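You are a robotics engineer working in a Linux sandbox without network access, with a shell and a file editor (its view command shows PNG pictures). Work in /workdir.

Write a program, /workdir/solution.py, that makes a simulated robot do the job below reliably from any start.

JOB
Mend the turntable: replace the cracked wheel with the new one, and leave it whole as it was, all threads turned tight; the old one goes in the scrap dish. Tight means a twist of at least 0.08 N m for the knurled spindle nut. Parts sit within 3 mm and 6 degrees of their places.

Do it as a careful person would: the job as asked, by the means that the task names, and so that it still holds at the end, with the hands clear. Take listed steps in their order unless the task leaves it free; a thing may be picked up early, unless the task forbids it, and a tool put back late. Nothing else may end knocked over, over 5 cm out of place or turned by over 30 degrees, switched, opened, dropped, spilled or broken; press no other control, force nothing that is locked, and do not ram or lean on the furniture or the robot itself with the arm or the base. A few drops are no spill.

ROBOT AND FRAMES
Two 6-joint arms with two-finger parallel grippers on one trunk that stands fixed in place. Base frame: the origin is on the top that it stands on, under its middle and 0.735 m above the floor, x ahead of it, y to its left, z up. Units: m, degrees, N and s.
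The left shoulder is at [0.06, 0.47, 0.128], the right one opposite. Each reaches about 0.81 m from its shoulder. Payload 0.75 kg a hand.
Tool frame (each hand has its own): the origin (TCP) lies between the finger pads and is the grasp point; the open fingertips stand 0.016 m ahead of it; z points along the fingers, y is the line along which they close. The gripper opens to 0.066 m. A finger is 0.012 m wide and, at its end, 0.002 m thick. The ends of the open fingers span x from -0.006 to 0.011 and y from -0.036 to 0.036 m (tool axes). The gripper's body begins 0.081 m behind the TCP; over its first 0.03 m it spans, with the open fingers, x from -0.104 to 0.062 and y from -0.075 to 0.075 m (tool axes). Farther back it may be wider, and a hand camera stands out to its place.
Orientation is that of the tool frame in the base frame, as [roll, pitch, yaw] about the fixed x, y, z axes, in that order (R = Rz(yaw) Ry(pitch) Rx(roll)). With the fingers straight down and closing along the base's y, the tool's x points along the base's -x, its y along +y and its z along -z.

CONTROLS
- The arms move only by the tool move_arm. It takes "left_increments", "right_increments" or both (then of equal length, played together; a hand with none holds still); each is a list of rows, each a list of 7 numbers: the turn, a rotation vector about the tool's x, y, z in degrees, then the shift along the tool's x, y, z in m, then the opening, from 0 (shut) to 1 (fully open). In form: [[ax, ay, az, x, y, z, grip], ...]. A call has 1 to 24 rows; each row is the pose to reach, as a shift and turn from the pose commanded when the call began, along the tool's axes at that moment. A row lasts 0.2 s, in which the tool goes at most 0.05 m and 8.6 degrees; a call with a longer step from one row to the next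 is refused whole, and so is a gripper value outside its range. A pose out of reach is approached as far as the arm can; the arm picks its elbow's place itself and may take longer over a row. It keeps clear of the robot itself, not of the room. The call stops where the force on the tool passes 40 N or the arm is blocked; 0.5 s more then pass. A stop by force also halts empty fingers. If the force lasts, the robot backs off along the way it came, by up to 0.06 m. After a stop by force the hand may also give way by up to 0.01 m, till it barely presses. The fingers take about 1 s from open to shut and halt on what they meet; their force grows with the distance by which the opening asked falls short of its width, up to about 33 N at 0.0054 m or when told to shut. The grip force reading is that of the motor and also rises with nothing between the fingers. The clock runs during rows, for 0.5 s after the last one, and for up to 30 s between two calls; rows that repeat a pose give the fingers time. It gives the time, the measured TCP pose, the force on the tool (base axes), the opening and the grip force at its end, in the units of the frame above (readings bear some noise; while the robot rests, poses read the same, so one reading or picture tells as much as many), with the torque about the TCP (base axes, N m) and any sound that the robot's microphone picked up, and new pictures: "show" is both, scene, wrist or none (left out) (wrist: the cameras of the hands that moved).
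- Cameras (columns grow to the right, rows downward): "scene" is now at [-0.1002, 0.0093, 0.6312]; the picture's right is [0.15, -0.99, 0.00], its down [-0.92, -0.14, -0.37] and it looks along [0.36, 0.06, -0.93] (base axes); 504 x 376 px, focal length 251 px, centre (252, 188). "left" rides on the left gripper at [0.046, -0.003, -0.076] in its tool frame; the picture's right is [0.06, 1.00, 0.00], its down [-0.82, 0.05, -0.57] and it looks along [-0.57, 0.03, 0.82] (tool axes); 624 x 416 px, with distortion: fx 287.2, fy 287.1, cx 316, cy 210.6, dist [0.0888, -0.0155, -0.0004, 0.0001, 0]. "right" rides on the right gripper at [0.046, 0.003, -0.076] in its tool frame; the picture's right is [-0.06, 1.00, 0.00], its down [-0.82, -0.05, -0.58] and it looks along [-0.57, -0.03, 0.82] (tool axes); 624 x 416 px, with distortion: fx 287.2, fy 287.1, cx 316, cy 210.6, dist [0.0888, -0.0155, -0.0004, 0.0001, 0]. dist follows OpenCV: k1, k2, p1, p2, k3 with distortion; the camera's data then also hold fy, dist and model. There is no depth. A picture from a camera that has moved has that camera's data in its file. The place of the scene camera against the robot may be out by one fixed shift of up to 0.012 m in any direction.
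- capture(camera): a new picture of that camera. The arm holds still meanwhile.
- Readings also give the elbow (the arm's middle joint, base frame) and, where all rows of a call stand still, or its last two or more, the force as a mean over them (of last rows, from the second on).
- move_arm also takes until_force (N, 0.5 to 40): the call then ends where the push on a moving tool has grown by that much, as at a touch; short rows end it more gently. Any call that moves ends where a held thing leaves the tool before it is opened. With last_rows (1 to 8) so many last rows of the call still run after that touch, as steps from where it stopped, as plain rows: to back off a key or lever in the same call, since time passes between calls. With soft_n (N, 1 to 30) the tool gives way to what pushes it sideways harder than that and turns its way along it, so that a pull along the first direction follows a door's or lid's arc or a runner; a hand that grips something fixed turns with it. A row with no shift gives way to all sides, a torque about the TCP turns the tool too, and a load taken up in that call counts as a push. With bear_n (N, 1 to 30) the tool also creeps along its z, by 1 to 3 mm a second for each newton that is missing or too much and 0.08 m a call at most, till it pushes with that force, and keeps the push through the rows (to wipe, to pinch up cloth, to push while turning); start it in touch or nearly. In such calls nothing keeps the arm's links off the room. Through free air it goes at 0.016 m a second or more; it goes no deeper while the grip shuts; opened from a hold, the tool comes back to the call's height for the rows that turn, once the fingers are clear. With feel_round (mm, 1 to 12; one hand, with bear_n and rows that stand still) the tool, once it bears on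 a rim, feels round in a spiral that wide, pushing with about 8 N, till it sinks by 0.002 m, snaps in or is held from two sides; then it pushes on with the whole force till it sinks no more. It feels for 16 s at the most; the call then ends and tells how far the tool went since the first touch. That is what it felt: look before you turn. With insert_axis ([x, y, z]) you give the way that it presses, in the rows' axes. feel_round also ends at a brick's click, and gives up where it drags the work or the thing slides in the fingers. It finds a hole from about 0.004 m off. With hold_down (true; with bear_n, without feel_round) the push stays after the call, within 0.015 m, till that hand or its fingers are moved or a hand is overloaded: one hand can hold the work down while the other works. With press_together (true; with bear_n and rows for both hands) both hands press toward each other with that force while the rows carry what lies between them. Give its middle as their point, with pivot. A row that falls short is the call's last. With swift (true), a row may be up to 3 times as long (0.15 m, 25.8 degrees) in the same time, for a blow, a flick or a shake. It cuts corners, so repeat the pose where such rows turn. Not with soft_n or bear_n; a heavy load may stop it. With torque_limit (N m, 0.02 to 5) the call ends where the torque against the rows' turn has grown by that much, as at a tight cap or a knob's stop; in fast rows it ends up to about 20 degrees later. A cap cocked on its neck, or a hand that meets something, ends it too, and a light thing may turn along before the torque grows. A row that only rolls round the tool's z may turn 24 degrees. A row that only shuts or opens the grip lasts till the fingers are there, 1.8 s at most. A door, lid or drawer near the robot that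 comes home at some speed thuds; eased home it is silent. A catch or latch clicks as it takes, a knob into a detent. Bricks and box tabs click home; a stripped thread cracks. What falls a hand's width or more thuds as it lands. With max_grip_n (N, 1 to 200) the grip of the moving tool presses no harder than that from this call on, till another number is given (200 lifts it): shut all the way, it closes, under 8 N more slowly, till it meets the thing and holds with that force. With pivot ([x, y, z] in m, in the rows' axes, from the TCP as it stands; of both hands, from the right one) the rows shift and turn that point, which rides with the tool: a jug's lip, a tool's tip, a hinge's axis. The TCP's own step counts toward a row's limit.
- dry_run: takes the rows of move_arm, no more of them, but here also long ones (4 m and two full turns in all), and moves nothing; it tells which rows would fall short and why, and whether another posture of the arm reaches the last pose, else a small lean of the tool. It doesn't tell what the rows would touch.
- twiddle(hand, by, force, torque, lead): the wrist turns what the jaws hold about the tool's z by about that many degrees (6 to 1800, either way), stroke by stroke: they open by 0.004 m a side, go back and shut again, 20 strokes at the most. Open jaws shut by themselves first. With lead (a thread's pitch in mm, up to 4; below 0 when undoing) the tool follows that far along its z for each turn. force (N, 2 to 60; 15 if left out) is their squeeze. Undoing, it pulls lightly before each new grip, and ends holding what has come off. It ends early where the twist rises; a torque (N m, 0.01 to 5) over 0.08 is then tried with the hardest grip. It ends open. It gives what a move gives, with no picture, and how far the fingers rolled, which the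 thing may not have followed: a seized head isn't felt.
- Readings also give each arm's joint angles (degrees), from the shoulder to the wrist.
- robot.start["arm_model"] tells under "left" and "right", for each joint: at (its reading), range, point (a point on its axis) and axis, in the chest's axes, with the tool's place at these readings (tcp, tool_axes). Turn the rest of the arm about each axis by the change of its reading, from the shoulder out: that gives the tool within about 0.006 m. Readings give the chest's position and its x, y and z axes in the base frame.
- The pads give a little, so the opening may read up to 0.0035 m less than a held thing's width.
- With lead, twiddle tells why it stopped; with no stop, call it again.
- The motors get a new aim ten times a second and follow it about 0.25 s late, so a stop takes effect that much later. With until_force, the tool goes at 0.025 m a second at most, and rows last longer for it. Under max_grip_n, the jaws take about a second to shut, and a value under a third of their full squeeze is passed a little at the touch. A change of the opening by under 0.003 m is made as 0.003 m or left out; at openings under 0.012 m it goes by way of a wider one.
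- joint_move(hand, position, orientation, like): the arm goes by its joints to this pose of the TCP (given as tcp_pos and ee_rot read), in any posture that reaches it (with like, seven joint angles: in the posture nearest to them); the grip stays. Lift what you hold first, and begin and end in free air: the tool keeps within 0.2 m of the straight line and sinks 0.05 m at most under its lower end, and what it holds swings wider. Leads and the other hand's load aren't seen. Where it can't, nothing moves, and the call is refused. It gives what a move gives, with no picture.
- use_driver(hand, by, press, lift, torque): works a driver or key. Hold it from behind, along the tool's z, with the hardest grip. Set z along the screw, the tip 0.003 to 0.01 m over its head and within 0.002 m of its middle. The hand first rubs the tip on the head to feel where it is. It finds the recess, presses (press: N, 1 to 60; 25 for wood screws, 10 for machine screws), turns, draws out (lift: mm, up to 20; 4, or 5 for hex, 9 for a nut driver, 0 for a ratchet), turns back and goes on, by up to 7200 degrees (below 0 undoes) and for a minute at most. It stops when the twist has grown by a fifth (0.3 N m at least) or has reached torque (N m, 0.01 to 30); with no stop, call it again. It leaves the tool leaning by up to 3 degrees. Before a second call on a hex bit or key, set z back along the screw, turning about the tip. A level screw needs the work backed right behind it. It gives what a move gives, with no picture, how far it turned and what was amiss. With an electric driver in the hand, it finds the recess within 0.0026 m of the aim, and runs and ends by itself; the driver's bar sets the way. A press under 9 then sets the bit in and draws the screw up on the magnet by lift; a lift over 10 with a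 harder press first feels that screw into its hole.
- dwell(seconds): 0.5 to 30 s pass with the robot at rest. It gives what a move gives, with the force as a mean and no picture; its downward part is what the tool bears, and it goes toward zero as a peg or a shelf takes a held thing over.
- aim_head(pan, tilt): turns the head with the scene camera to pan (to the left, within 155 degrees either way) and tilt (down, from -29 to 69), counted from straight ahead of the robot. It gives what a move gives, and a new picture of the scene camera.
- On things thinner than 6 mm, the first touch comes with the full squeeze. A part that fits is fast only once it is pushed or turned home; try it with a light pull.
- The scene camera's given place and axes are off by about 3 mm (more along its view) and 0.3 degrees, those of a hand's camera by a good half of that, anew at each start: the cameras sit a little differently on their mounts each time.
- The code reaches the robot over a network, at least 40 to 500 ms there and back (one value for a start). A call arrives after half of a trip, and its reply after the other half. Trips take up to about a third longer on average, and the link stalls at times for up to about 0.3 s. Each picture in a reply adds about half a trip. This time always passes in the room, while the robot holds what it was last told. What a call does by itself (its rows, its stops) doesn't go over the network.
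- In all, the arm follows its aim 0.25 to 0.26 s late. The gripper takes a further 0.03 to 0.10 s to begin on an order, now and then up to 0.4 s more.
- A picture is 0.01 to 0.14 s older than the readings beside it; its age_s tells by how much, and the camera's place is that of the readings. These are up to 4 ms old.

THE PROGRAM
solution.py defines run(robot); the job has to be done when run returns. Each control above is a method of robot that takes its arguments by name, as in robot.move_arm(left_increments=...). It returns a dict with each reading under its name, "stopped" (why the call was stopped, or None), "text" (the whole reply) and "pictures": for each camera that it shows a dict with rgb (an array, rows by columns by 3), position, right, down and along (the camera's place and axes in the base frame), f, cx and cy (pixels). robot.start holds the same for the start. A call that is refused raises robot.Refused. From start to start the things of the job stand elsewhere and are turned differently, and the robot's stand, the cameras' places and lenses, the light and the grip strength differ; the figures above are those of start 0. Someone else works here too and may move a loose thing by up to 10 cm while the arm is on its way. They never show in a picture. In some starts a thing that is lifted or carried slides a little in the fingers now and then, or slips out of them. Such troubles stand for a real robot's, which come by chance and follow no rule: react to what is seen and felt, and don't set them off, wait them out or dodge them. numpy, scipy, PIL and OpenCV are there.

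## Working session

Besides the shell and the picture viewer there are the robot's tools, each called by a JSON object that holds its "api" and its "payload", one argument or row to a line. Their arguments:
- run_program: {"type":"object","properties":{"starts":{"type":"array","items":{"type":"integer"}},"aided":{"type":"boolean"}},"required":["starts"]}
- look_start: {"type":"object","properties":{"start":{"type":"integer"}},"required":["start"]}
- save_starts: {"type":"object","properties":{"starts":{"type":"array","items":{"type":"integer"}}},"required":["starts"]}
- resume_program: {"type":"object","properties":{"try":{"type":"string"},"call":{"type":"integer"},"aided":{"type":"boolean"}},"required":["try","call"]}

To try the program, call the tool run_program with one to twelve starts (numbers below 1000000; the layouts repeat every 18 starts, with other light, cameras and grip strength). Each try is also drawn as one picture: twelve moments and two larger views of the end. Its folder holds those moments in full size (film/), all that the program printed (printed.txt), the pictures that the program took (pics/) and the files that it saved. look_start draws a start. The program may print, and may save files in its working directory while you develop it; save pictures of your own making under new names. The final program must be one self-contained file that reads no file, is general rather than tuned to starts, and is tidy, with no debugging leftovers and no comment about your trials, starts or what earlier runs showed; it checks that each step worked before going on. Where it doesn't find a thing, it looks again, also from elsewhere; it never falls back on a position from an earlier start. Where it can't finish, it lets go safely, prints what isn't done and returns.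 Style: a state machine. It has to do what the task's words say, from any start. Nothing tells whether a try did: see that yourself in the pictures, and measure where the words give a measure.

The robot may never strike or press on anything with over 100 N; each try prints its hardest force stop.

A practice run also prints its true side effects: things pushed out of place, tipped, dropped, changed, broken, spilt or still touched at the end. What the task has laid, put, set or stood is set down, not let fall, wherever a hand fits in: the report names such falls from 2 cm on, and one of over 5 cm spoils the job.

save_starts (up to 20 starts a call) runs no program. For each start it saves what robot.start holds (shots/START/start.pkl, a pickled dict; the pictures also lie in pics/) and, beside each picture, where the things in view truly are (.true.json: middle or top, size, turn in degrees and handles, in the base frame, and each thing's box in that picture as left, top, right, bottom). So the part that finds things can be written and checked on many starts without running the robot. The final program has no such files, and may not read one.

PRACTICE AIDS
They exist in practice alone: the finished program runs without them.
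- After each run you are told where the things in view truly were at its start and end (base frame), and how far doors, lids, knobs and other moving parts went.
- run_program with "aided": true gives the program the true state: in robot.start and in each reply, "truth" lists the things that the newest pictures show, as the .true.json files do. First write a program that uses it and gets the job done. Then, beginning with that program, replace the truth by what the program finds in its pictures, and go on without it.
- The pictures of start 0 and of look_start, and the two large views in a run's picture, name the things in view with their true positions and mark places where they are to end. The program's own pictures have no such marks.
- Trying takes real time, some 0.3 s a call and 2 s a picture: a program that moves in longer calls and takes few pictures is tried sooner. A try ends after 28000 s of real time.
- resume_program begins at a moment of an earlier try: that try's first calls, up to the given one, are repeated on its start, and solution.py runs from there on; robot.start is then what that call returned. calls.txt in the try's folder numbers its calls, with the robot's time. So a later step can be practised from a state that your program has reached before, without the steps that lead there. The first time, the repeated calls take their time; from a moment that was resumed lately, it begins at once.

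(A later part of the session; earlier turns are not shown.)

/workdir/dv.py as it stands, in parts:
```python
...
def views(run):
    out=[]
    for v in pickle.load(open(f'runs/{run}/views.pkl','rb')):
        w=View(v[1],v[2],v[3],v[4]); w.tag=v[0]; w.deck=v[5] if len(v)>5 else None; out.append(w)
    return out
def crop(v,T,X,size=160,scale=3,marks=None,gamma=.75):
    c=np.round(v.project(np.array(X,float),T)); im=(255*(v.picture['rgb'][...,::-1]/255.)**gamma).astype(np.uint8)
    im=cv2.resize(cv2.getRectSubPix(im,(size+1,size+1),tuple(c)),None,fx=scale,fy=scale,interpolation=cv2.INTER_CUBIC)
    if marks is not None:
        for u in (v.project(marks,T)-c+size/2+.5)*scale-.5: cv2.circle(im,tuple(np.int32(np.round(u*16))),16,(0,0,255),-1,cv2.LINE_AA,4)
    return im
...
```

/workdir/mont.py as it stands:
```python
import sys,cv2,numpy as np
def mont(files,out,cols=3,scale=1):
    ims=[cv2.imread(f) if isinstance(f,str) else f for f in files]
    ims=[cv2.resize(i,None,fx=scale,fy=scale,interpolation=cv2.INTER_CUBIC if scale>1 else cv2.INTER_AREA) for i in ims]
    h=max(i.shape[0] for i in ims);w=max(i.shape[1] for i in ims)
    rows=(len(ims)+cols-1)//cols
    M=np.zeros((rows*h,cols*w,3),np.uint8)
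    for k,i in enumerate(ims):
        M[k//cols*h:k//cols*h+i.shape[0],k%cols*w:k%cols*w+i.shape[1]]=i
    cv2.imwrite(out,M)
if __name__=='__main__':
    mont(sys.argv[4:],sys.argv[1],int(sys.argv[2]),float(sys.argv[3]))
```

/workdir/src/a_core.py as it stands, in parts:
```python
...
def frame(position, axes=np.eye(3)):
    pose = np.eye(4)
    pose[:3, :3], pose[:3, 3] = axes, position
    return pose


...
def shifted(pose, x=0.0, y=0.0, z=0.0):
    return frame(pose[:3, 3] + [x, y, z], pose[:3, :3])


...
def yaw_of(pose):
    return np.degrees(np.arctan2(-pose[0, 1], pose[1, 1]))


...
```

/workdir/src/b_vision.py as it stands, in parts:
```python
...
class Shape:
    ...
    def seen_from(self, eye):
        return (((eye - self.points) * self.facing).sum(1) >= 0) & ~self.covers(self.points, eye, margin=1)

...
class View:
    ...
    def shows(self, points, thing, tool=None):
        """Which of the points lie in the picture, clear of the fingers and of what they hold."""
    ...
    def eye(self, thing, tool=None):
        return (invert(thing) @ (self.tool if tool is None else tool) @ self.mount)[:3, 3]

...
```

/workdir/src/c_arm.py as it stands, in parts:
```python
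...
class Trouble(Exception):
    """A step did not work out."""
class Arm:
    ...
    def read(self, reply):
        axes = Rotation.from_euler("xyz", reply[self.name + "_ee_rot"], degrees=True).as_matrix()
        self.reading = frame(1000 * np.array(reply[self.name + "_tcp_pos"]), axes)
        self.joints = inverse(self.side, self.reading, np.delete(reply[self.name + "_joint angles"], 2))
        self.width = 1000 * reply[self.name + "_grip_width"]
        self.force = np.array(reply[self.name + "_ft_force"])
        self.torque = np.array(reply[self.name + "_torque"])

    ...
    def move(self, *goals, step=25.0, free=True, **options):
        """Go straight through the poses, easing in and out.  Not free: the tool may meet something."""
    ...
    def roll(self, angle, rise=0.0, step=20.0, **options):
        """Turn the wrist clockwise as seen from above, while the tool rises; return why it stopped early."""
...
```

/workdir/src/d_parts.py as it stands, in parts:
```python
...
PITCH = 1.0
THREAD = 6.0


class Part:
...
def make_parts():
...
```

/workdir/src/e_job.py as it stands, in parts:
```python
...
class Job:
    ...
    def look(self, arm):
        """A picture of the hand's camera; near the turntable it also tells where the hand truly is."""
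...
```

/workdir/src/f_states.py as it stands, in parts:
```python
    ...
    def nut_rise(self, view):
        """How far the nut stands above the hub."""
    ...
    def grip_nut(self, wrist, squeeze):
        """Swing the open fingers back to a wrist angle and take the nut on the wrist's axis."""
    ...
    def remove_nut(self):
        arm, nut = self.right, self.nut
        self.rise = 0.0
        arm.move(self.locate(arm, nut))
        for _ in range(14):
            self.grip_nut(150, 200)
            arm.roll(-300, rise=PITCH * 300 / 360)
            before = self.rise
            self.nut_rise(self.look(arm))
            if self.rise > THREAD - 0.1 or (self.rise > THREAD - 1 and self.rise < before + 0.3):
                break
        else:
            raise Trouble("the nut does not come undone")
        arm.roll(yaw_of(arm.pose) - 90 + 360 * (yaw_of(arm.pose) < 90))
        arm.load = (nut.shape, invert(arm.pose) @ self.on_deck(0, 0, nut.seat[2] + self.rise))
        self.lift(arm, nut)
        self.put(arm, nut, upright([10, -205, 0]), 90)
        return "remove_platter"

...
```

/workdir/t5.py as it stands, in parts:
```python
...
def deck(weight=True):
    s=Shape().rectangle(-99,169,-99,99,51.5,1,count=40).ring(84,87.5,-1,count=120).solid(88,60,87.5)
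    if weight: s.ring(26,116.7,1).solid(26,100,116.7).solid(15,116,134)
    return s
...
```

```bash
cd /workdir && cat build.py devlib.py tracing.py e7.py dv.py
```

```text
import sys,glob,base64
src=''.join(open(f).read() for f in sorted(glob.glob('src/[a-y]_*.py')))
if len(sys.argv)>1:
    src+=open('devlib.py').read()
    src+='STATE=%r\n'%(base64.b64encode(open(sys.argv[2],'rb').read()) if len(sys.argv)>2 else None)
    src+=open('tracing.py').read()+open(sys.argv[1]).read()
open('solution.py','w').write(src)

# ======== development only
import pickle, base64, sys, traceback
np.set_printoptions(precision=2,suppress=True,linewidth=200)
class Spy:
    def __init__(s,robot,n0=0): s.r=robot; s.start=robot.start; s.Refused=robot.Refused; s.n=n0; s.last=robot.start; s.log=[]
    def __getattr__(s,k):
        if k.startswith('__'): raise AttributeError(k)
        f=getattr(s.r,k)
        def g(**kw):
            r=f(**kw); s.n+=1; s.last={**s.last,**r}; return r
        return g
    def __reduce__(s): return (int,(0,))
def true(robot,*names):
    for t in robot.last.get('truth') or []:
        if any(n in t['name'] for n in names) and 'centre' in t: print('   TRUE',t['name'],t['centre'],t['size'],'yaw',t['yaw'],'tilt',t['tilt'],t['foot_top_z'])
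def say(arm,tag='',goal=None):
    T=arm.pose
    print('#%d %.0fs'%(arm.robot.n,arm.robot.last['time_s']),tag,arm.name[0],'p',T[:3,3],'yaw %.1f'%yaw_of(T),'z',np.degrees(T[:2,2]),'w %.1f'%arm.width,'F',arm.force,'Tz',arm.torque[2],*(['miss',gap(goal,T)[:3]] if goal is not None else []))
VIEWS=[]
def keep(view,tag=''):
    VIEWS.append((tag,view.picture,view.tool.copy(),view.mount,view.opening))
def dumpviews(): pickle.dump(VIEWS,open('views.pkl','wb'))
def module():
    import types; m=types.ModuleType(__name__); m.__dict__.update(globals()); sys.modules[__name__]=m
def unstash(robot):
    module(); obj,n=pickle.loads(base64.b64decode(STATE)); return obj,Spy(robot,n)
def stash(obj,robot):
    module()
    pickle.dump((obj,robot.n),open('state%03d.pkl'%robot.n,'wb')); print('stash',robot.n)
def wrap(cls,name,after):
    f=getattr(cls,name)
    def g(self,*a,**k):
        try: r=f(self,*a,**k)
        except Trouble as e:
            if name in('spot','see_load','nut_rise'): after(self,None,*a)
            raise
        after(self,r,*a); return r
    setattr(cls,name,g)
def _look(J,v,arm):
    keep(v,J.state); VIEWS[-1]+=(J.survey.deck.copy(),arm.name,J.robot.n,arm.joints.copy(),arm.aim.copy(),arm.load and arm.load[1])
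    sh,ch=J.survey.__dict__.pop('last',(None,None))
    print('  #%d v%d %s'%(J.robot.n,len(VIEWS)-1,arm.name[0]),*(['%.2f'%sh,np.round(ch[:6],1),'deck',np.round(J.survey.deck[:2,3],1)] if sh is not None else []))
def rel(J,T): return np.round((invert(J.survey.deck)@T)[:3,3],1)
def _spot(J,r,view,part,guess,radius):
    print('     spot',part.name,'%.2f %.2f'%J.seen[:2],None if r is None else (np.round(r[:3,3],1).tolist(),rel(J,r).tolist()))
def _load(J,r,arm,view,part): print('     load',part.name,'%.2f'%J.seen[1],np.round(J.seen[2][:5],1),'at',np.round(arm.load[1][:3,3],1))
def _play(A,r,aims):
    if VERBOSE or r: say(A,str(r or ''))
VERBOSE=False
wrap(Job,'look',_look); wrap(Job,'spot',_spot); wrap(Job,'see_load',_load); wrap(Arm,'play',_play)
wrap(Job,'nut_rise',lambda J,r,v:print('     rise %.2f %.2f'%(J.rise,J.seen[1])))
wrap(Job,'lower',lambda J,r,arm,*a:print('     lowered %.1f'%r,arm.force))
wrap(Job,'close_on',lambda J,r,arm,*a:print('     width %.1f'%arm.width))
def begin(robot):
    if STATE:
        J,robot=unstash(robot); J.robot=J.right.robot=J.left.robot=robot
        for p,q in zip(J.parts,make_parts()): p.__dict__.update({k:v for k,v in q.__dict__.items() if k not in('pose','seated')})
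    else:
        robot=Spy(robot); J=Job(robot); J.state='survey_table'
    return J,robot
def drive(J,robot,until=None):
    try:
        while J.state!=until and hasattr(J,J.state):
            print('==',J.state,'%.0fs'%robot.last['time_s']); stash(J,robot); J.state=getattr(J,J.state)()
        stash(J,robot)
    finally: dumpviews()
def run(robot):
    J,robot=begin(robot); drive(J,robot)
"""offline helpers"""
import sys,pickle,json,glob
exec(''.join(open(f).read() for f in sorted(glob.glob('/workdir/src/[a-y]_*.py'))))
from mont import mont
np.set_printoptions(precision=2,suppress=True,linewidth=200)
def readpose(r,h): return frame(1000*np.array(r[h+'_tcp_pos']),Rotation.from_euler('xyz',r[h+'_ee_rot'],degrees=True).as_matrix())
def overlay(view,shape,thing,tool=None,gamma=0.7,scale=1,crop=None):
    im=(255*(view.picture['rgb'][...,::-1]/255.)**gamma).astype(np.uint8)
    k=view.shows(shape.points,thing,tool)&shape.seen_from(view.eye(thing,tool))
    uv=view.project(shape.points[k],thing,tool)
    if crop:
        c=view.project(shape.points.mean(0),thing,tool); im=cv2.getRectSubPix(im,(crop,crop),tuple(np.round(c)+0.5*(1-crop%2))); uv=uv-(np.round(c)+0.5*(1-crop%2)-(crop-1)/2)
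    im=cv2.resize(im,None,fx=scale,fy=scale,interpolation=cv2.INTER_CUBIC)
    for u in (uv+.5)*scale-.5: cv2.circle(im,tuple(np.int32(np.round(u*16))),14,(0,0,255),-1,cv2.LINE_AA,4)
    return im
PAL=[(0,0,220),(0,150,0),(220,0,0),(0,160,220),(180,0,180),(160,160,0),(0,0,0),(120,120,120),(0,80,140),(140,80,0)]
def plot(x,y,c=0,title='',w=230,h=170):
    x,y=np.asarray(x,float),np.asarray(y,float); im=np.full((h,w,3),255,np.uint8); c=np.broadcast_to(c,len(x))
    for a,b,k in zip(x,y,c): cv2.circle(im,(int(8+(a-x.min())/(np.ptp(x)+1e-9)*(w-16)),int(h-16-(b-y.min())/(np.ptp(y)+1e-9)*(h-32))),2,PAL[int(k)%10],-1)
    cv2.putText(im,'%s y %.2f..%.2f'%(title,y.min(),y.max()),(2,11),0,.4,(0,0,0)); cv2.putText(im,'x %.2f..%.2f'%(x.min(),x.max()),(2,h-3),0,.4,(0,0,0)); cv2.rectangle(im,(0,0),(w-1,h-1),(0,0,0)); return im
def views(run):
    out=[]
    for v in pickle.load(open(f'runs/{run}/views.pkl','rb')):
        w=View(v[1],v[2],v[3],v[4]); w.tag=v[0]; w.deck=v[5] if len(v)>5 else None; out.append(w)
    return out
def crop(v,T,X,size=160,scale=3,marks=None,gamma=.75):
    c=np.round(v.project(np.array(X,float),T)); im=(255*(v.picture['rgb'][...,::-1]/255.)**gamma).astype(np.uint8)
    im=cv2.resize(cv2.getRectSubPix(im,(size+1,size+1),tuple(c)),None,fx=scale,fy=scale,interpolation=cv2.INTER_CUBIC)
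    if marks is not None:
        for u in (v.project(marks,T)-c+size/2+.5)*scale-.5: cv2.circle(im,tuple(np.int32(np.round(u*16))),16,(0,0,255),-1,cv2.LINE_AA,4)
    return im
def ringfit(vs,x0,inward,ch=LIGHT,solids=(),reaches=(6,3,2,2),free=(0,1,2,3),name=''):
    from scipy.optimize import least_squares
    x=np.array(x0,float); free=list(free)
    for reach in reaches:
        M=[]
        for v in vs:
            s=Shape().ring(x[3],x[2],inward,ch,60,x[:2]); s.solids=list(solids)
            P,px,n,vis=v.edges(s,v.deck,v.tool,reach); M.append((v,(P-x[:3])/x[3],px,n))
        def f(y):
            z=x.copy(); z[free]=y
            return np.concatenate([((v.project(z[:3]+z[3]*d,v.deck)-px)*n).sum(1) for v,d,px,n in M])
        r=least_squares(f,x[free],loss='cauchy',f_scale=max(.25,reach/8)); x[free]=r.x
    print(name,x,'n',len(r.fun),'med %.2f'%np.median(abs(r.fun))); return x
def ortho(v,T,z,x0,x1,y0,y1,res,gamma=.75):
    xs=np.arange(x0,x1,res); ys=np.arange(y1,y0,-res)
    X=np.stack(np.broadcast_arrays(xs[None,:],ys[:,None],z),-1); uv=v.project(X,T).astype(np.float32)
    return (255*(cv2.remap(v.picture['rgb'][...,::-1].copy(),uv,None,cv2.INTER_LINEAR)/255.)**gamma).astype(np.uint8)

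def bundle(items,g,sig,reaches=(8,5,3,2,2),vs=(3,3,3,1,1,1),quiet=False):
    """items: (view, builder(g)); view.deck = frame of the shape. refines g (dict) and view.tool"""
    names=list(sig); g=dict(g); g0=dict(g); Pi=np.diag(1/np.square(vs))
    for reach in reaches:
        H=np.diag([1/sig[n]**2 for n in names]); b=H@[g[n]-g0[n] for n in names]; back=[]; res=[]
        for v,build in items:
            s=build(g); x,C,sh=v.fit(s,v.deck,block_diag(spread(*vs),FIXED),(reach,)); v.tool=nudge(v.tool,x[:6]); v.share=sh
            k,px,n,vis=v.edges(s,v.deck,v.tool,reach)
            f=lambda P,T:((v.project(P[k],v.deck,T)-px)*n).sum(1)
            r=f(s.points,v.tool); A=np.array([f(s.points,nudge(v.tool,.01*u))-r for u in np.eye(6)]).T/.01
            G=np.array([f(build({**g,m:g[m]+.01}).points,v.tool)-r for m in names]).T/.01
            w=16/(1+(r/max(.4,reach*.15))**2)**2; AA=invert(A.T@(w[:,None]*A)+Pi); AG=A.T@(w[:,None]*G)
            H+=G.T@(w[:,None]*G)-AG.T@AA@AG; b+=G.T@(w*r)-AG.T@AA@(A.T@(w*r)); back.append((v,AA,AG,A.T@(w*r))); res.append(r); v.res=(k,r)
        d=-np.linalg.solve(H,b)
        for m,e in zip(names,d): g[m]+=e
        for v,AA,AG,Ar in back: v.tool=nudge(v.tool,-AA@(Ar+AG@d))
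    sd=np.sqrt(np.diag(invert(H)))
    print('median px %.3f'%np.median(abs(np.concatenate(res))),' '.join('%s=%.2f(%.2f)'%(m,g[m],e) for m,e in zip(names,sd)))
    if not quiet: print('shares',np.array([v.share for v,_ in items]))
    return g
```

```bash
cd /workdir && tail -60 runs/021_start6/printed.txt && ls runs/021_start6 runs/021_start6/film
```

```text
== survey_table 0s
stash 0
  #5 v0 r 0.90 [ 5.2 -7.3 -2.  -2.5 -0.3 -2.2] deck [ 174.6 -226.8]
  #7 v1 r 0.81 [-1.1  0.4  0.2 -0.  -0.1 -0.3] deck [ 174.2 -226.1]
  #9 v2 r 0.93 [ 1.1 -0.4  0.5 -0.1  0.2  0.2] deck [ 174.3 -226.5]
  #12 v3 l 0.89 [-4.6 -0.4  4.2 -0.5  0.7 -1.5] deck [ 173.3 -225.8]
  #14 v4 l 0.89 [ 1.4  0.3  0.6 -0.2 -0.1 -0.2] deck [ 173.7 -225.8]
== remove_weight 34s
stash 15
  #17 v5 r 0.88 [-1.9  0.7 -0.2  0.1 -0.1 -0.2] deck [ 173.2 -225.7]
     spot record weight 0.90 0.89 ([173.2, -225.7, 100.4], [0.0, -0.0, 100.4])
     width 28.8
  #23 v6 r 0.99 [ 0.3 -0.4  0.1 -0.   0.  -0. ] deck [ 173.  -225.4]
     load record weight 0.78 [-0.7  0.5  0.   0.   0. ] at [ 3.2 -0.1 36.4]
  #26 v7 r 0.00 [ 0.1 -0.3 -0.3 -0.  -0.   0. ] deck [ 173.  -225.4]
     load record weight 0.65 [-0.4  0.1  5.4 -0.   0.1] at [ 2.8 -0.  41.8]
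     lowered -1.1 [ 4.7 -1.5 27.9]
  #34 v8 r 0.44 [0.1 0.1 0.  0.  0.  0. ] deck [ 173.  -225.4]
     spot record weight 0.78 0.84 ([0.7, -284.3, 0.7], [-55.7, 173.3, 0.7])
== remove_nut 58s
stash 34
  #36 v9 r 0.91 [ 0.3  0.  -0.2 -0.  -0.1  0. ] deck [ 172.9 -225.3]
     spot spindle nut 0.94 0.93 ([172.7, -225.3, 100.6], [-0.0, 0.2, 100.6])
  #45 v10 r 0.78 [-0.1  0.3  0.2 -0.1  0.   0. ] deck [ 172.5 -226.1]
     rise 1.83 0.90
  #51 v11 r 0.87 [ 0.2  0.2 -0.4 -0.1  0.   0. ] deck [ 172.3 -226.5]
     rise 2.75 0.89
  #56 v12 r 0.91 [-0.   0.1  0.2  0.1  0.   0.1] deck [ 172.3 -226.7]
     rise 3.50 0.95
  #62 v13 r 0.87 [ 0.1 -0.  -0.1 -0.1  0.  -0. ] deck [ 172.1 -226.8]
     rise 4.41 0.97
  #68 v14 r 0.88 [ 0.   0.   0.1 -0.  -0.1 -0. ] deck [ 172.1 -226.8]
     rise 5.12 0.89
  #73 v15 r 0.90 [-0.   0.1 -0.2  0.   0.   0. ] deck [ 172.2 -226.9]
     rise 5.82 0.95
  #79 v16 r 0.93 [-0.   0.   0.2  0.   0.  -0. ] deck [ 172.1 -227. ]
     rise 6.68 0.84
#88 154s stopped in row 1 (right hand): the held thing left the tool; the commanded pose is now the measured one r p [ 172.71 -225.7   140.3 ] yaw 90.6 z [ 0.08 -0.02] w 0.0 F [0.1 0.4 0.4] Tz -0.04
Traceback (most recent call last):
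  File "solution.py", line 994, in run
    J,robot=begin(robot); drive(J,robot)
                          ~~~~~^^^^^^^^^
  File "solution.py", line 990, in drive
    print('==',J.state,'%.0fs'%robot.last['time_s']); stash(J,robot); J.state=getattr(J,J.state)()
                                                                              ~~~~~~~~~~~~~~~~~~^^
  File "solution.py", line 890, in remove_nut
    self.lift(arm, nut)
    ~~~~~~~~~^^^^^^^^^^
  File "solution.py", line 754, in lift
    arm.move(shifted(start, z=pull), free=False)
    ~~~~~~~~^^^^^^^^^^^^^^^^^^^^^^^^^^^^^^^^^^^^
  File "solution.py", line 459, in move
    raise Trouble(f"the {self.name} arm was stopped: {stopped}")
<run_path>.Trouble: the right arm was stopped: stopped in row 1 (right hand): the held thing left the tool; the commanded pose is now the measured one
runs/021_start6:
calls.txt
film
film.png
pics
printed.txt
solution.py
state000.pkl
state015.pkl
state034.pkl
views.pkl

runs/021_start6/film:
00_0s.png
01_9s.png
02_26s.png
03_40s.png
04_54s.png
05_68s.png
06_88s.png
07_99s.png
08_111s.png
09_124s.png
10_140s.png
11_155s.png
```

View /workdir/start0/pics/000_scene.png

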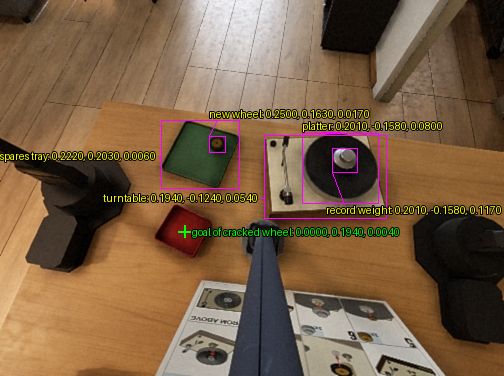

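```bash
cd /workdir && cat > t10.py <<'E'
from dv import *
vs=views('021_start6')
nut=make_parts()[1]
ims=[]
for k,rise in zip(range(9,17),(0.2,1.83,2.75,3.5,4.41,5.12,5.82,6.68)):
    v=vs[k]; T=v.deck@frame([0,0,100.4+rise])
    s=nut.shape; keep=v.shows(s.points,T)&s.seen_from(v.eye(T))
    ims.append(crop(v,T,[0,0,8],size=130,scale=2,marks=s.points[keep],gamma=.55))
cv2.imwrite('v/a.png',np.vstack([np.hstack(ims[:4]),np.hstack(ims[4:])]))
E
python3 t10.py; cat runs/021_start6/calls.txt | sed -n 34,90p | cut -c1-150
```

```text
34 58.1 s capture
35 62.6 s move_arm
36 62.8 s capture
37 64.0 s move_arm
38 65.5 s move_arm
39 68.2 s move_arm
40 69.1 s move_arm
41 70.0 s move_arm
42 70.9 s move_arm
43 72.2 s move_arm
44 76.1 s move_arm
45 76.3 s capture
46 77.9 s move_arm
47 81.9 s move_arm
48 82.8 s move_arm
49 83.7 s move_arm
50 87.7 s move_arm
51 87.9 s capture
52 89.4 s move_arm
53 93.3 s move_arm
54 94.8 s move_arm
55 98.7 s move_arm
56 98.8 s capture
57 100.4 s move_arm
58 104.6 s move_arm
59 105.4 s move_arm
60 106.9 s move_arm
61 110.8 s move_arm
62 111.0 s capture
63 112.0 s move_arm
64 116.1 s move_arm
65 116.9 s move_arm
66 118.3 s move_arm
67 122.2 s move_arm
68 122.4 s capture
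69 123.9 s move_arm
70 127.9 s move_arm
71 128.8 s move_arm
72 132.7 s move_arm
73 132.8 s capture
74 133.8 s move_arm
75 137.7 s move_arm
76 138.6 s move_arm
77 140.0 s move_arm
78 143.9 s move_arm
79 144.1 s capture
80 146.7 s move_arm
81 147.6 s move_arm
82 148.5 s move_arm
83 149.4 s move_arm
84 150.3 s move_arm
85 151.2 s move_arm
86 152.1 s move_arm
87 152.9 s move_arm
88 154.4 s move_arm
```

View /workdir/v/a.png

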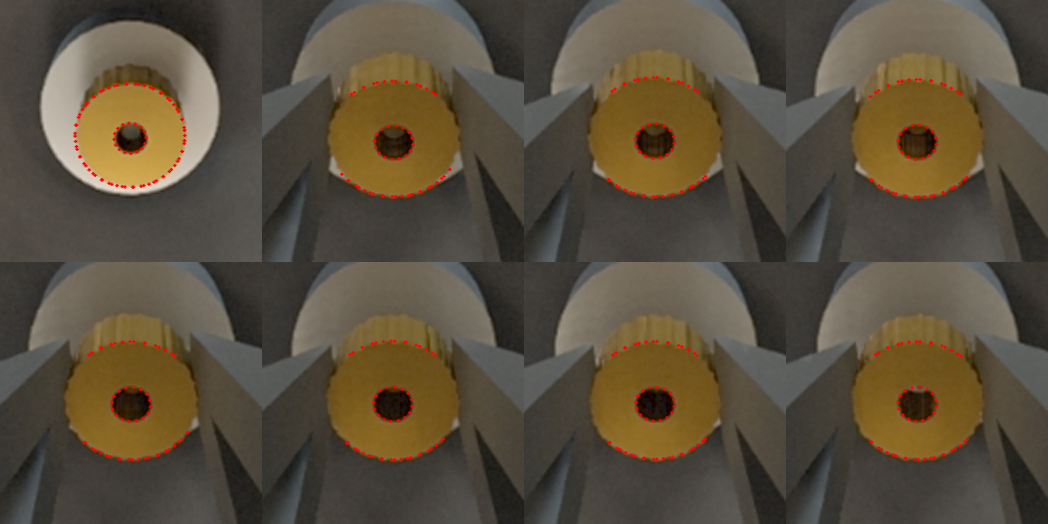

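```bash
cd /workdir && python3 - <<'E'
import re
p='src/f_states.py'; s=open(p).read()
old=s[s.index("        for _ in range(14):\n            self.grip_nut(150, 200)"):s.index("        arm.roll(yaw_of(arm.pose) - 90")]
new='''        for stroke in range(1, 15):
            self.grip_nut(150, 200)
            arm.roll(-STROKE, rise=PITCH * STROKE / 360)
            before = self.nut_rise(self.look(arm))
            if (stroke + 0.5) * PITCH * STROKE / 360 > THREAD:
                start = arm.pose
                arm.move(shifted(start, z=3.5), free=False)
                if self.nut_rise(self.look(arm)) > before + 1.6:
                    break
                arm.move(start, free=False)
        else:
            raise Trouble("the nut does not come undone")
'''
s=s.replace(old,new); open(p,'w').write(s)
p='src/d_parts.py'; s=open(p).read()
s=s.replace("THREAD = 6.0\n","THREAD = 6.0\nSTROKE = 300.0\n"); open(p,'w').write(s)
E
python3 build.py e7.py runs/021_start6/state034.pkl
```

```text
(no output)
```

{"api": "resume_program", "payload": {
  "try": "021_start6",
  "call": 34
}}

```text
start 6: the program crashed; ended at 333 s after 183 calls; force stops 2, the hardest at 50 N; side effects: turntable idler is still touched; picture: runs/022_start6/film.png
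truly, at the start (base frame, m): turntable middle [0.175, -0.192, 0.054], turned 91.0 degrees; new wheel middle [0.251, 0.159, 0.017], turned 103.0 degrees; platter middle [0.176, -0.227, 0.08], turned 91.0 degrees; record weight middle [0.176, -0.227, 0.117], turned 91.0 degrees; turntable scrap top [0.002, 0.167, 0.004], turned 104.0 degrees; spares tray middle [0.209, 0.185, 0.006], turned 103.0 degrees
truly, at the end (base frame, m): turntable middle [0.174, -0.194, 0.054], turned 90.0 degrees; new wheel middle [0.165, -0.127, 0.072], turned 110.0 degrees; platter middle [0.269, -0.466, 0.02], turned 90.0 degrees; record weight middle [0.007, -0.289, 0.017], turned 87.0 degrees; axle clip middle [0.175, -0.28, 0.057], turned 90.0 degrees; knurled spindle nut middle [0.018, -0.207, 0.006], turned -165.0 degrees; cracked wheel middle [0.005, 0.157, 0.009], turned 90.0 degrees; turntable scrap top [0.001, 0.165, 0.004], turned 104.0 degrees; spares tray middle [0.209, 0.185, 0.006], turned 103.0 degrees; scrap dish middle [0.001, 0.165, 0.011], turned 104.0 degrees; turntable leaflet middle [-0.196, -0.086, 0.133], turned 94.0 degrees
 42.8
  #186 v27 l 0.90 [ 0.1  0.6 -0.2  0.1  0.1  0.1] deck [ 168.2 -227.6]
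     load cracked wheel 0.90 [-0.6 -0.7 -1.2  0.   0.1] at [ 6.2  0.1 20. ]
  #190 v28 l
     load cracked wheel 0.91 [ 0.2  0.  -0.4  0.  -0. ] at [ 6.4  0.1 19.6]
     lowered -2.6 [-0.7  1.1 14.1]
  #199 v29 l
     spot cracked wheel 0.65 0.95 ([5.2, 165.2, 0.9], [394.0, 160.1, 0.9])
== fetch_new_wheel 304s
stash 199
  #201 v30 l
     spot new wheel 0.95 1.00 ([246.5, 160.8, 13.3], [387.8, -81.2, 13.3])
  #203 v31 l
     spot new wheel 0.95 1.00 ([246.6, 161.4, 12.4], [388.4, -81.3, 12.4])
     width 41.6
  #212 v32 l
     load new wheel 0.99 [ 0.3 -1.2  0.   0.1  0. ] at [ 1.6  0.1 17.9]
  #215 v33 l 0.85 [ 0.3 -0.1  0.2 -0.2  0.3 -0.2] deck [ 169.  -227.6]
     load new wheel 1.00 [ 1.1 -0.  -0.9  0.2  8.9] at [ 2.7  0.  17.1]
#217 333s stopped in row 2 (left hand): the force on the tool passed its limit at 40 N (the readings are from after the stop); the commanded pose is now the measured one l p [ 159.1  -127.32   81.33] yaw -89.7 z [  0.16 -11.46] w 41.6 F [-4.6 25.3 -5.8] Tz 0.03
Traceback (most recent call last):
  File "solution.py", line 998, in run
    J,robot=begin(robot); drive(J,robot)
                          ~~~~~^^^^^^^^^
  File "solution.py", line 994, in drive
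    print('==',J.state,'%.0fs'%robot.last['time_s']); stash(J,robot); J.state=getattr(J,J.state)()
                                                                              ~~~~~~~~~~~~~~~~~~^^
  File "solution.py", line 921, in fetch_new_wheel
    self.put(self.left, self.new, self.on_deck(80, 5, PLATE))
    ~~~~~~~~^^^^^^^^^^^^^^^^^^^^^^^^^^^^^^^^^^^^^^^^^^^^^^^^^
  File "solution.py", line 787, in put
    self.lower(arm, goal)
    ~~~~~~~~~~^^^^^^^^^^^
  File "solution.py", line 963, in g
    try: r=f(self,*a,**k)
           ~^^^^^^^^^^^^^
  File "solution.py", line 767, in lower
    arm.move(shifted(goal, z=-depth), free=False)
    ~~~~~~~~^^^^^^^^^^^^^^^^^^^^^^^^^^^^^^^^^^^^^
  File "solution.py", line 459, in move
    raise Trouble(f"the {self.name} arm was stopped: {stopped}")
<run_path>.Trouble: the left arm was stopped: stopped in row 2 (left hand): the force on the tool passed its limit at 40 N (the readings are from after the stop); the commanded pose is now the measured one
```

```bash
cd /workdir && head -c 9000 runs/022_start6/printed.txt
```

```text
== remove_nut 58s
stash 34
  #36 v0 r 0.92 [ 0.2  0.2  0.1 -0.1 -0.1  0. ] deck [ 172.8 -225.5]
     spot spindle nut 0.93 0.95 ([172.6, -225.5, 100.7], [-0.0, 0.2, 100.7])
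  #45 v1 r 0.82 [ 0.1  0.1 -0.2 -0.1  0.1  0.1] deck [ 172.7 -225.7]
     rise 1.72 0.84
  #51 v2 r 0.82 [-0.1  0.   0.2  0.   0.  -0. ] deck [ 172.8 -225.9]
     rise 2.49 0.95
  #57 v3 r 0.84 [ 0.1 -0.1 -0.3 -0.   0.  -0. ] deck [ 172.8 -225.7]
     rise 3.47 0.89
  #62 v4 r 0.85 [ 0.1  0.   0.2 -0.  -0.   0. ] deck [ 172.5 -225.8]
     rise 4.19 1.00
  #70 v5 r 0.91 [ 0.   0.1 -0.1 -0.   0.   0. ] deck [ 172.4 -226.1]
     rise 5.00 0.97
  #79 v6 r 0.85 [-0.  -0.  -0.2  0.  -0.   0. ] deck [ 172.6 -226. ]
     rise 5.81 0.95
  #85 v7 r 0.93 [ 0.1  0.1 -0.   0.   0.   0. ] deck [ 172.4 -226.1]
     rise 6.74 0.86
  #87 v8 r 0.91 [ 0.5  0.7  0.   0.  -0.   0. ] deck [ 172.  -226.6]
     rise 6.78 0.86
  #95 v9 r 0.93 [ 0.   0.1  0.  -0.  -0.   0.1] deck [ 171.9 -226.7]
     rise 8.46 0.78
  #97 v10 r 0.93 [-0.2 -0.1  0.1 -0.1  0.  -0.2] deck [ 172.  -226.7]
     rise 10.90 0.61
  #101 v11 r 1.00 [-0.2 -0.2 -0.   0.2  0.1  0. ] deck [ 172.2 -226.2]
     load spindle nut 0.44 [  3.5   0.  -10.1   0.1  -8.9] at [ 5.2  0.4 10.8]
  #104 v12 r 0.00 [0. 0. 0. 0. 0. 0.] deck [ 172.2 -226.2]
     load spindle nut 0.51 [ 0.1 -0.1 -0.1  0.  -0. ] at [ 5.3  0.3 10.7]
     lowered 5.2 [ 0.7 -2.5 38.6]
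#107 179s stopped in row 1 (right hand): the force on the tool passed its limit at 50 N (the readings are from after the stop); the commanded pose is now the measured one r p [  14.97 -198.24   15.26] yaw 90.5 z [ 0.6  -8.27] w 31.6 F [ 2.5 -1.3  3.1] Tz 0.05
  #110 v13 r 0.00 [ 0.8  1.3 -0.9 -0.1  0.1  0. ] deck [ 172.2 -226.2]
     spot spindle nut 0.66 0.91 ([12.9, -201.3, -0.5], [26.1, 159.1, -0.5])
== remove_platter 181s
stash 110
  #112 v14 r 0.93 [ 0.2 -0.1 -0.3 -0.  -0.1 -0. ] deck [ 172.1 -226.1]
     spot platter 0.99 1.00 ([172.1, -226.1, 60.4], [-0.0, 0.0, 60.4])
     width 37.6
  #118 v15 r 0.17 [-0. -0. -0. -0.  0. -0.] deck [ 172.1 -226.1]
     load platter 0.98 [ 0.2 -0.4  0.3  0.   0. ] at [ 4.1 -0.  46. ]
  #121 v16 r
     load platter 1.00 [ 0.  0.  0. -0.  0.] at [ 4.1 -0.  46. ]
     lowered -1.8 [-2.5  0.5 22.8]
  #130 v17 r
     spot platter 0.99 1.00 ([265.3, -469.2, -0.1], [-243.8, -91.1, -0.1])
== remove_clip 211s
stash 130
  #132 v18 r 0.86 [-1.9  0.4  0.4  0.1  0.1 -0.2] deck [ 170.6 -227. ]
     spot axle clip 0.88 1.00 ([217.2, -189.6, 68.0], [37.2, -46.8, 68.0])
     width 15.2
  #147 v19 r 0.85 [-0.5 -0.4  0.7 -0.1  0.1  0. ] deck [ 169.9 -227.4]
     load axle clip 0.62 [-0.2  0.1  1.1  0.  -0. ] at [ 2.1 -0.1 18.1]
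  #149 v20 r 0.76 [-1.1 -0.7 -1.3  0.   0.  -0.1] deck [ 168.2 -227.7]
     load axle clip 0.62 [-0.3  0.   0.5  0.  -0. ] at [ 1.9 -0.1 18.5]
     lowered -2.3 [ 0.8  2.5 22.2]
  #158 v21 r 0.80 [ 0.2  0.3  0.6  0.2  0.  -0.1] deck [ 168.7 -227.3]
     spot axle clip 0.84 0.73 ([169.2, -278.0, 51.3], [-50.7, -0.2, 51.3])
== remove_old_wheel 244s
stash 158
  #160 v22 r 0.87 [ 0.   0.7 -0.2 -0.1 -0.1  0.1] deck [ 168.7 -227.4]
     spot cracked wheel 0.67 0.92 ([215.2, -190.0, 58.5], [37.2, -46.6, 58.5])
     width 42.8
  #166 v23 r 0.87 [-0.3 -0.5  0.9 -0.   0.1  0.1] deck [ 168.4 -227.3]
     load cracked wheel 0.80 [-0.6 -0.5  0.6  0.   0. ] at [ 2.7 -0.1 19.2]
  #168 v24 r 0.40 [ 0.2  0.1 -0.6 -0.2 -0.1 -0. ] deck [ 168.4 -227.3]
     load cracked wheel 0.82 [ 0. -0. -0.  0.  0.] at [ 2.7 -0.1 19.1]
     lowered 0.0 [ 4.4 14.4  0.9]
  #175 v25 r 0.71 [ 0.3  0.7 -0.7 -0.1  0.1 -0. ] deck [ 169.  -227.3]
     spot cracked wheel 0.70 0.96 ([163.8, -144.7, 51.2], [82.6, 5.0, 51.2])
== scrap_old_wheel 269s
stash 176
  #179 v26 l 0.78 [-1.1  3.3 -0.9  0.  -0.2 -0.2] deck [ 168.8 -227.3]
     spot cracked wheel 0.69 0.85 ([163.4, -145.6, 51.9], [81.7, 4.9, 51.9])
     width 42.8
  #186 v27 l 0.90 [ 0.1  0.6 -0.2  0.1  0.1  0.1] deck [ 168.2 -227.6]
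     load cracked wheel 0.90 [-0.6 -0.7 -1.2  0.   0.1] at [ 6.2  0.1 20. ]
  #190 v28 l
     load cracked wheel 0.91 [ 0.2  0.  -0.4  0.  -0. ] at [ 6.4  0.1 19.6]
     lowered -2.6 [-0.7  1.1 14.1]
  #199 v29 l
     spot cracked wheel 0.65 0.95 ([5.2, 165.2, 0.9], [394.0, 160.1, 0.9])
== fetch_new_wheel 304s
stash 199
  #201 v30 l
     spot new wheel 0.95 1.00 ([246.5, 160.8, 13.3], [387.8, -81.2, 13.3])
  #203 v31 l
     spot new wheel 0.95 1.00 ([246.6, 161.4, 12.4], [388.4, -81.3, 12.4])
     width 41.6
  #212 v32 l
     load new wheel 0.99 [ 0.3 -1.2  0.   0.1  0. ] at [ 1.6  0.1 17.9]
  #215 v33 l 0.85 [ 0.3 -0.1  0.2 -0.2  0.3 -0.2] deck [ 169.  -227.6]
     load new wheel 1.00 [ 1.1 -0.  -0.9  0.2  8.9] at [ 2.7  0.  17.1]
#217 333s stopped in row 2 (left hand): the force on the tool passed its limit at 40 N (the readings are from after the stop); the commanded pose is now the measured one l p [ 159.1  -127.32   81.33] yaw -89.7 z [  0.16 -11.46] w 41.6 F [-4.6 25.3 -5.8] Tz 0.03
Traceback (most recent call last):
  File "solution.py", line 998, in run
    J,robot=begin(robot); drive(J,robot)
                          ~~~~~^^^^^^^^^
  File "solution.py", line 994, in drive
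    print('==',J.state,'%.0fs'%robot.last['time_s']); stash(J,robot); J.state=getattr(J,J.state)()
                                                                              ~~~~~~~~~~~~~~~~~~^^
  File "solution.py", line 921, in fetch_new_wheel
    self.put(self.left, self.new, self.on_deck(80, 5, PLATE))
    ~~~~~~~~^^^^^^^^^^^^^^^^^^^^^^^^^^^^^^^^^^^^^^^^^^^^^^^^^
  File "solution.py", line 787, in put
    self.lower(arm, goal)
    ~~~~~~~~~~^^^^^^^^^^^
  File "solution.py", line 963, in g
    try: r=f(self,*a,**k)
           ~^^^^^^^^^^^^^
  File "solution.py", line 767, in lower
    arm.move(shifted(goal, z=-depth), free=False)
    ~~~~~~~~^^^^^^^^^^^^^^^^^^^^^^^^^^^^^^^^^^^^^
  File "solution.py", line 459, in move
    raise Trouble(f"the {self.name} arm was stopped: {stopped}")
<run_path>.Trouble: the left arm was stopped: stopped in row 2 (left hand): the force on the tool passed its limit at 40 N (the readings are from after the stop); the commanded pose is now the measured one
```

View /workdir/runs/022_start6/film.png

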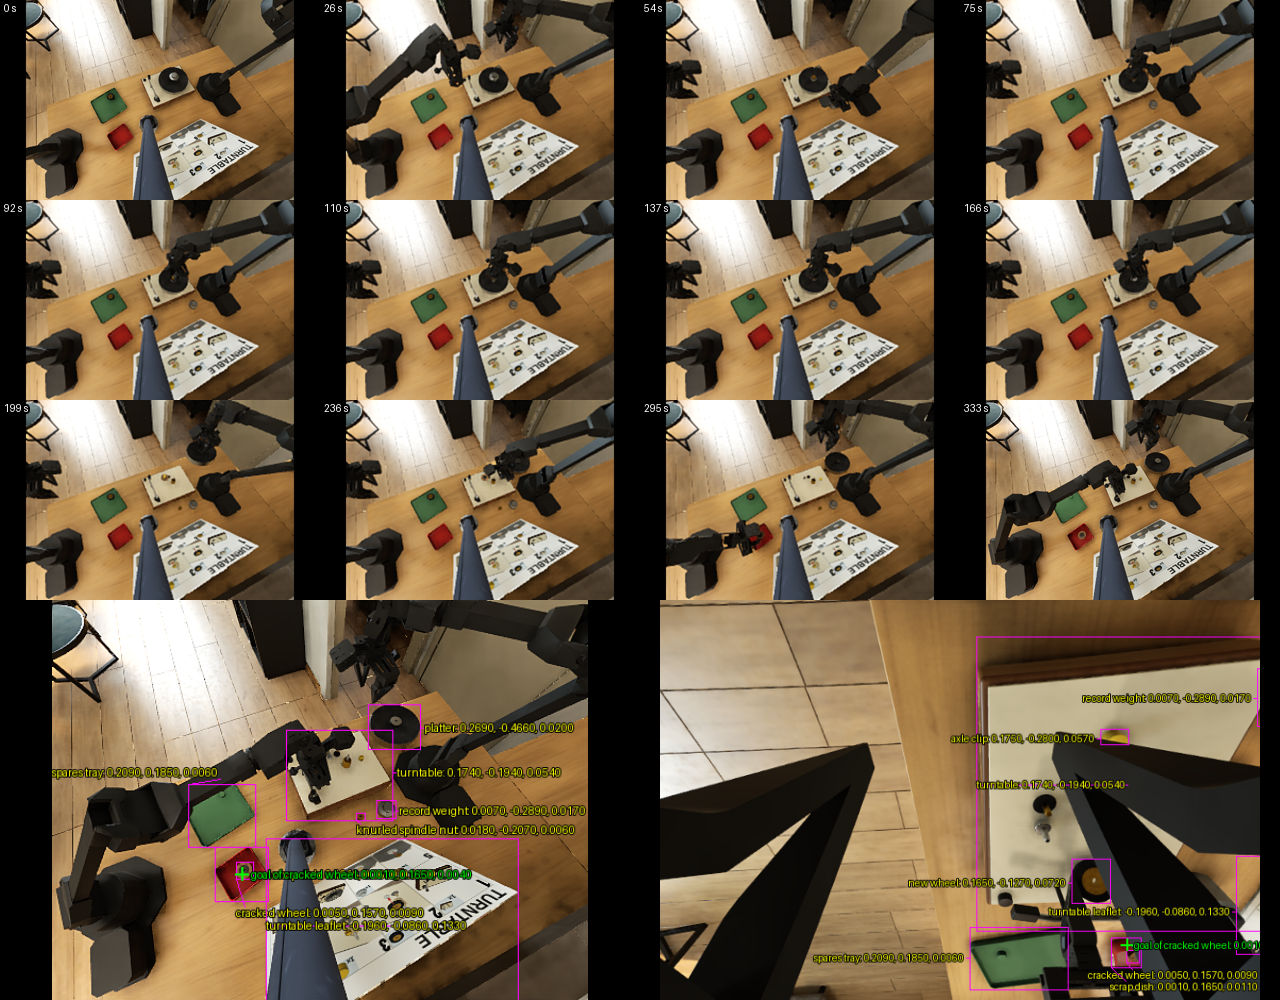

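```bash
cd /workdir && cat > t10.py <<'E'
from dv import *
raw=pickle.load(open('runs/022_start6/views.pkl','rb'))
vs=views('022_start6')
P=make_parts()
ims=[]
for k,part in ((8,1),(9,1),(10,1),(11,1),(12,1),(31,5),(32,5),(33,5)):
    v=vs[k]; held=raw[k][10]
    s=P[part].shape
    marks=None; T=v.tool@frame([0,0,15])
    if held is not None:
        T=v.tool@held; keep=v.shows(s.points,T)&s.seen_from(v.eye(T)); marks=s.points[keep]
    ims.append(crop(v,T,[0,0,0],size=170 if part==5 else 130,scale=1.52 if part==5 else 2,marks=marks,gamma=.6))
    ims[-1]=cv2.resize(ims[-1],(260,260))
    print(k,raw[k][7],raw[k][8],v.tool[:3,3],yaw_of(v.tool))
cv2.imwrite('v/a.png',np.vstack([np.hstack(ims[:4]),np.hstack(ims[4:])]))
E
python3 t10.py
```

```text
8 87 [  65.67  -14.08  124.79    1.36   67.66 -150.95] [ 171.81 -226.66  125.5 ] -145.568954348608
9 95 [  65.57  -14.82  124.93    1.52   67.55 -149.9 ] [ 171.64 -226.88  128.26] -146.67792673102207
10 97 [  65.61  -14.93  124.31    1.49   68.06 -149.85] [ 172.01 -225.54  131.93] -146.8950211465562
11 101 [ 65.73 -15.81 122.22   1.4   70.9  -26.6 ] [ 171.88 -225.04  146.41] 90.0143341399334
12 104 [ 99.97   4.12 128.19   3.08  54.26   5.92] [   9.44 -199.14   20.96] 90.67015085726592
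31 203 [ 58.77  11.48 111.33  -0.74  58.09 -29.14] [246.41 158.92  49.76] -89.84977738468093
32 212 [ 58.72  12.12 112.03  -0.49  56.76 -29.41] [245.66 159.32  42.63] -89.93247796506184
33 215 [79.94 52.62 28.68 -0.11 94.95 -7.55] [ 156.03 -104.4   113.79] -89.68514920086146
```

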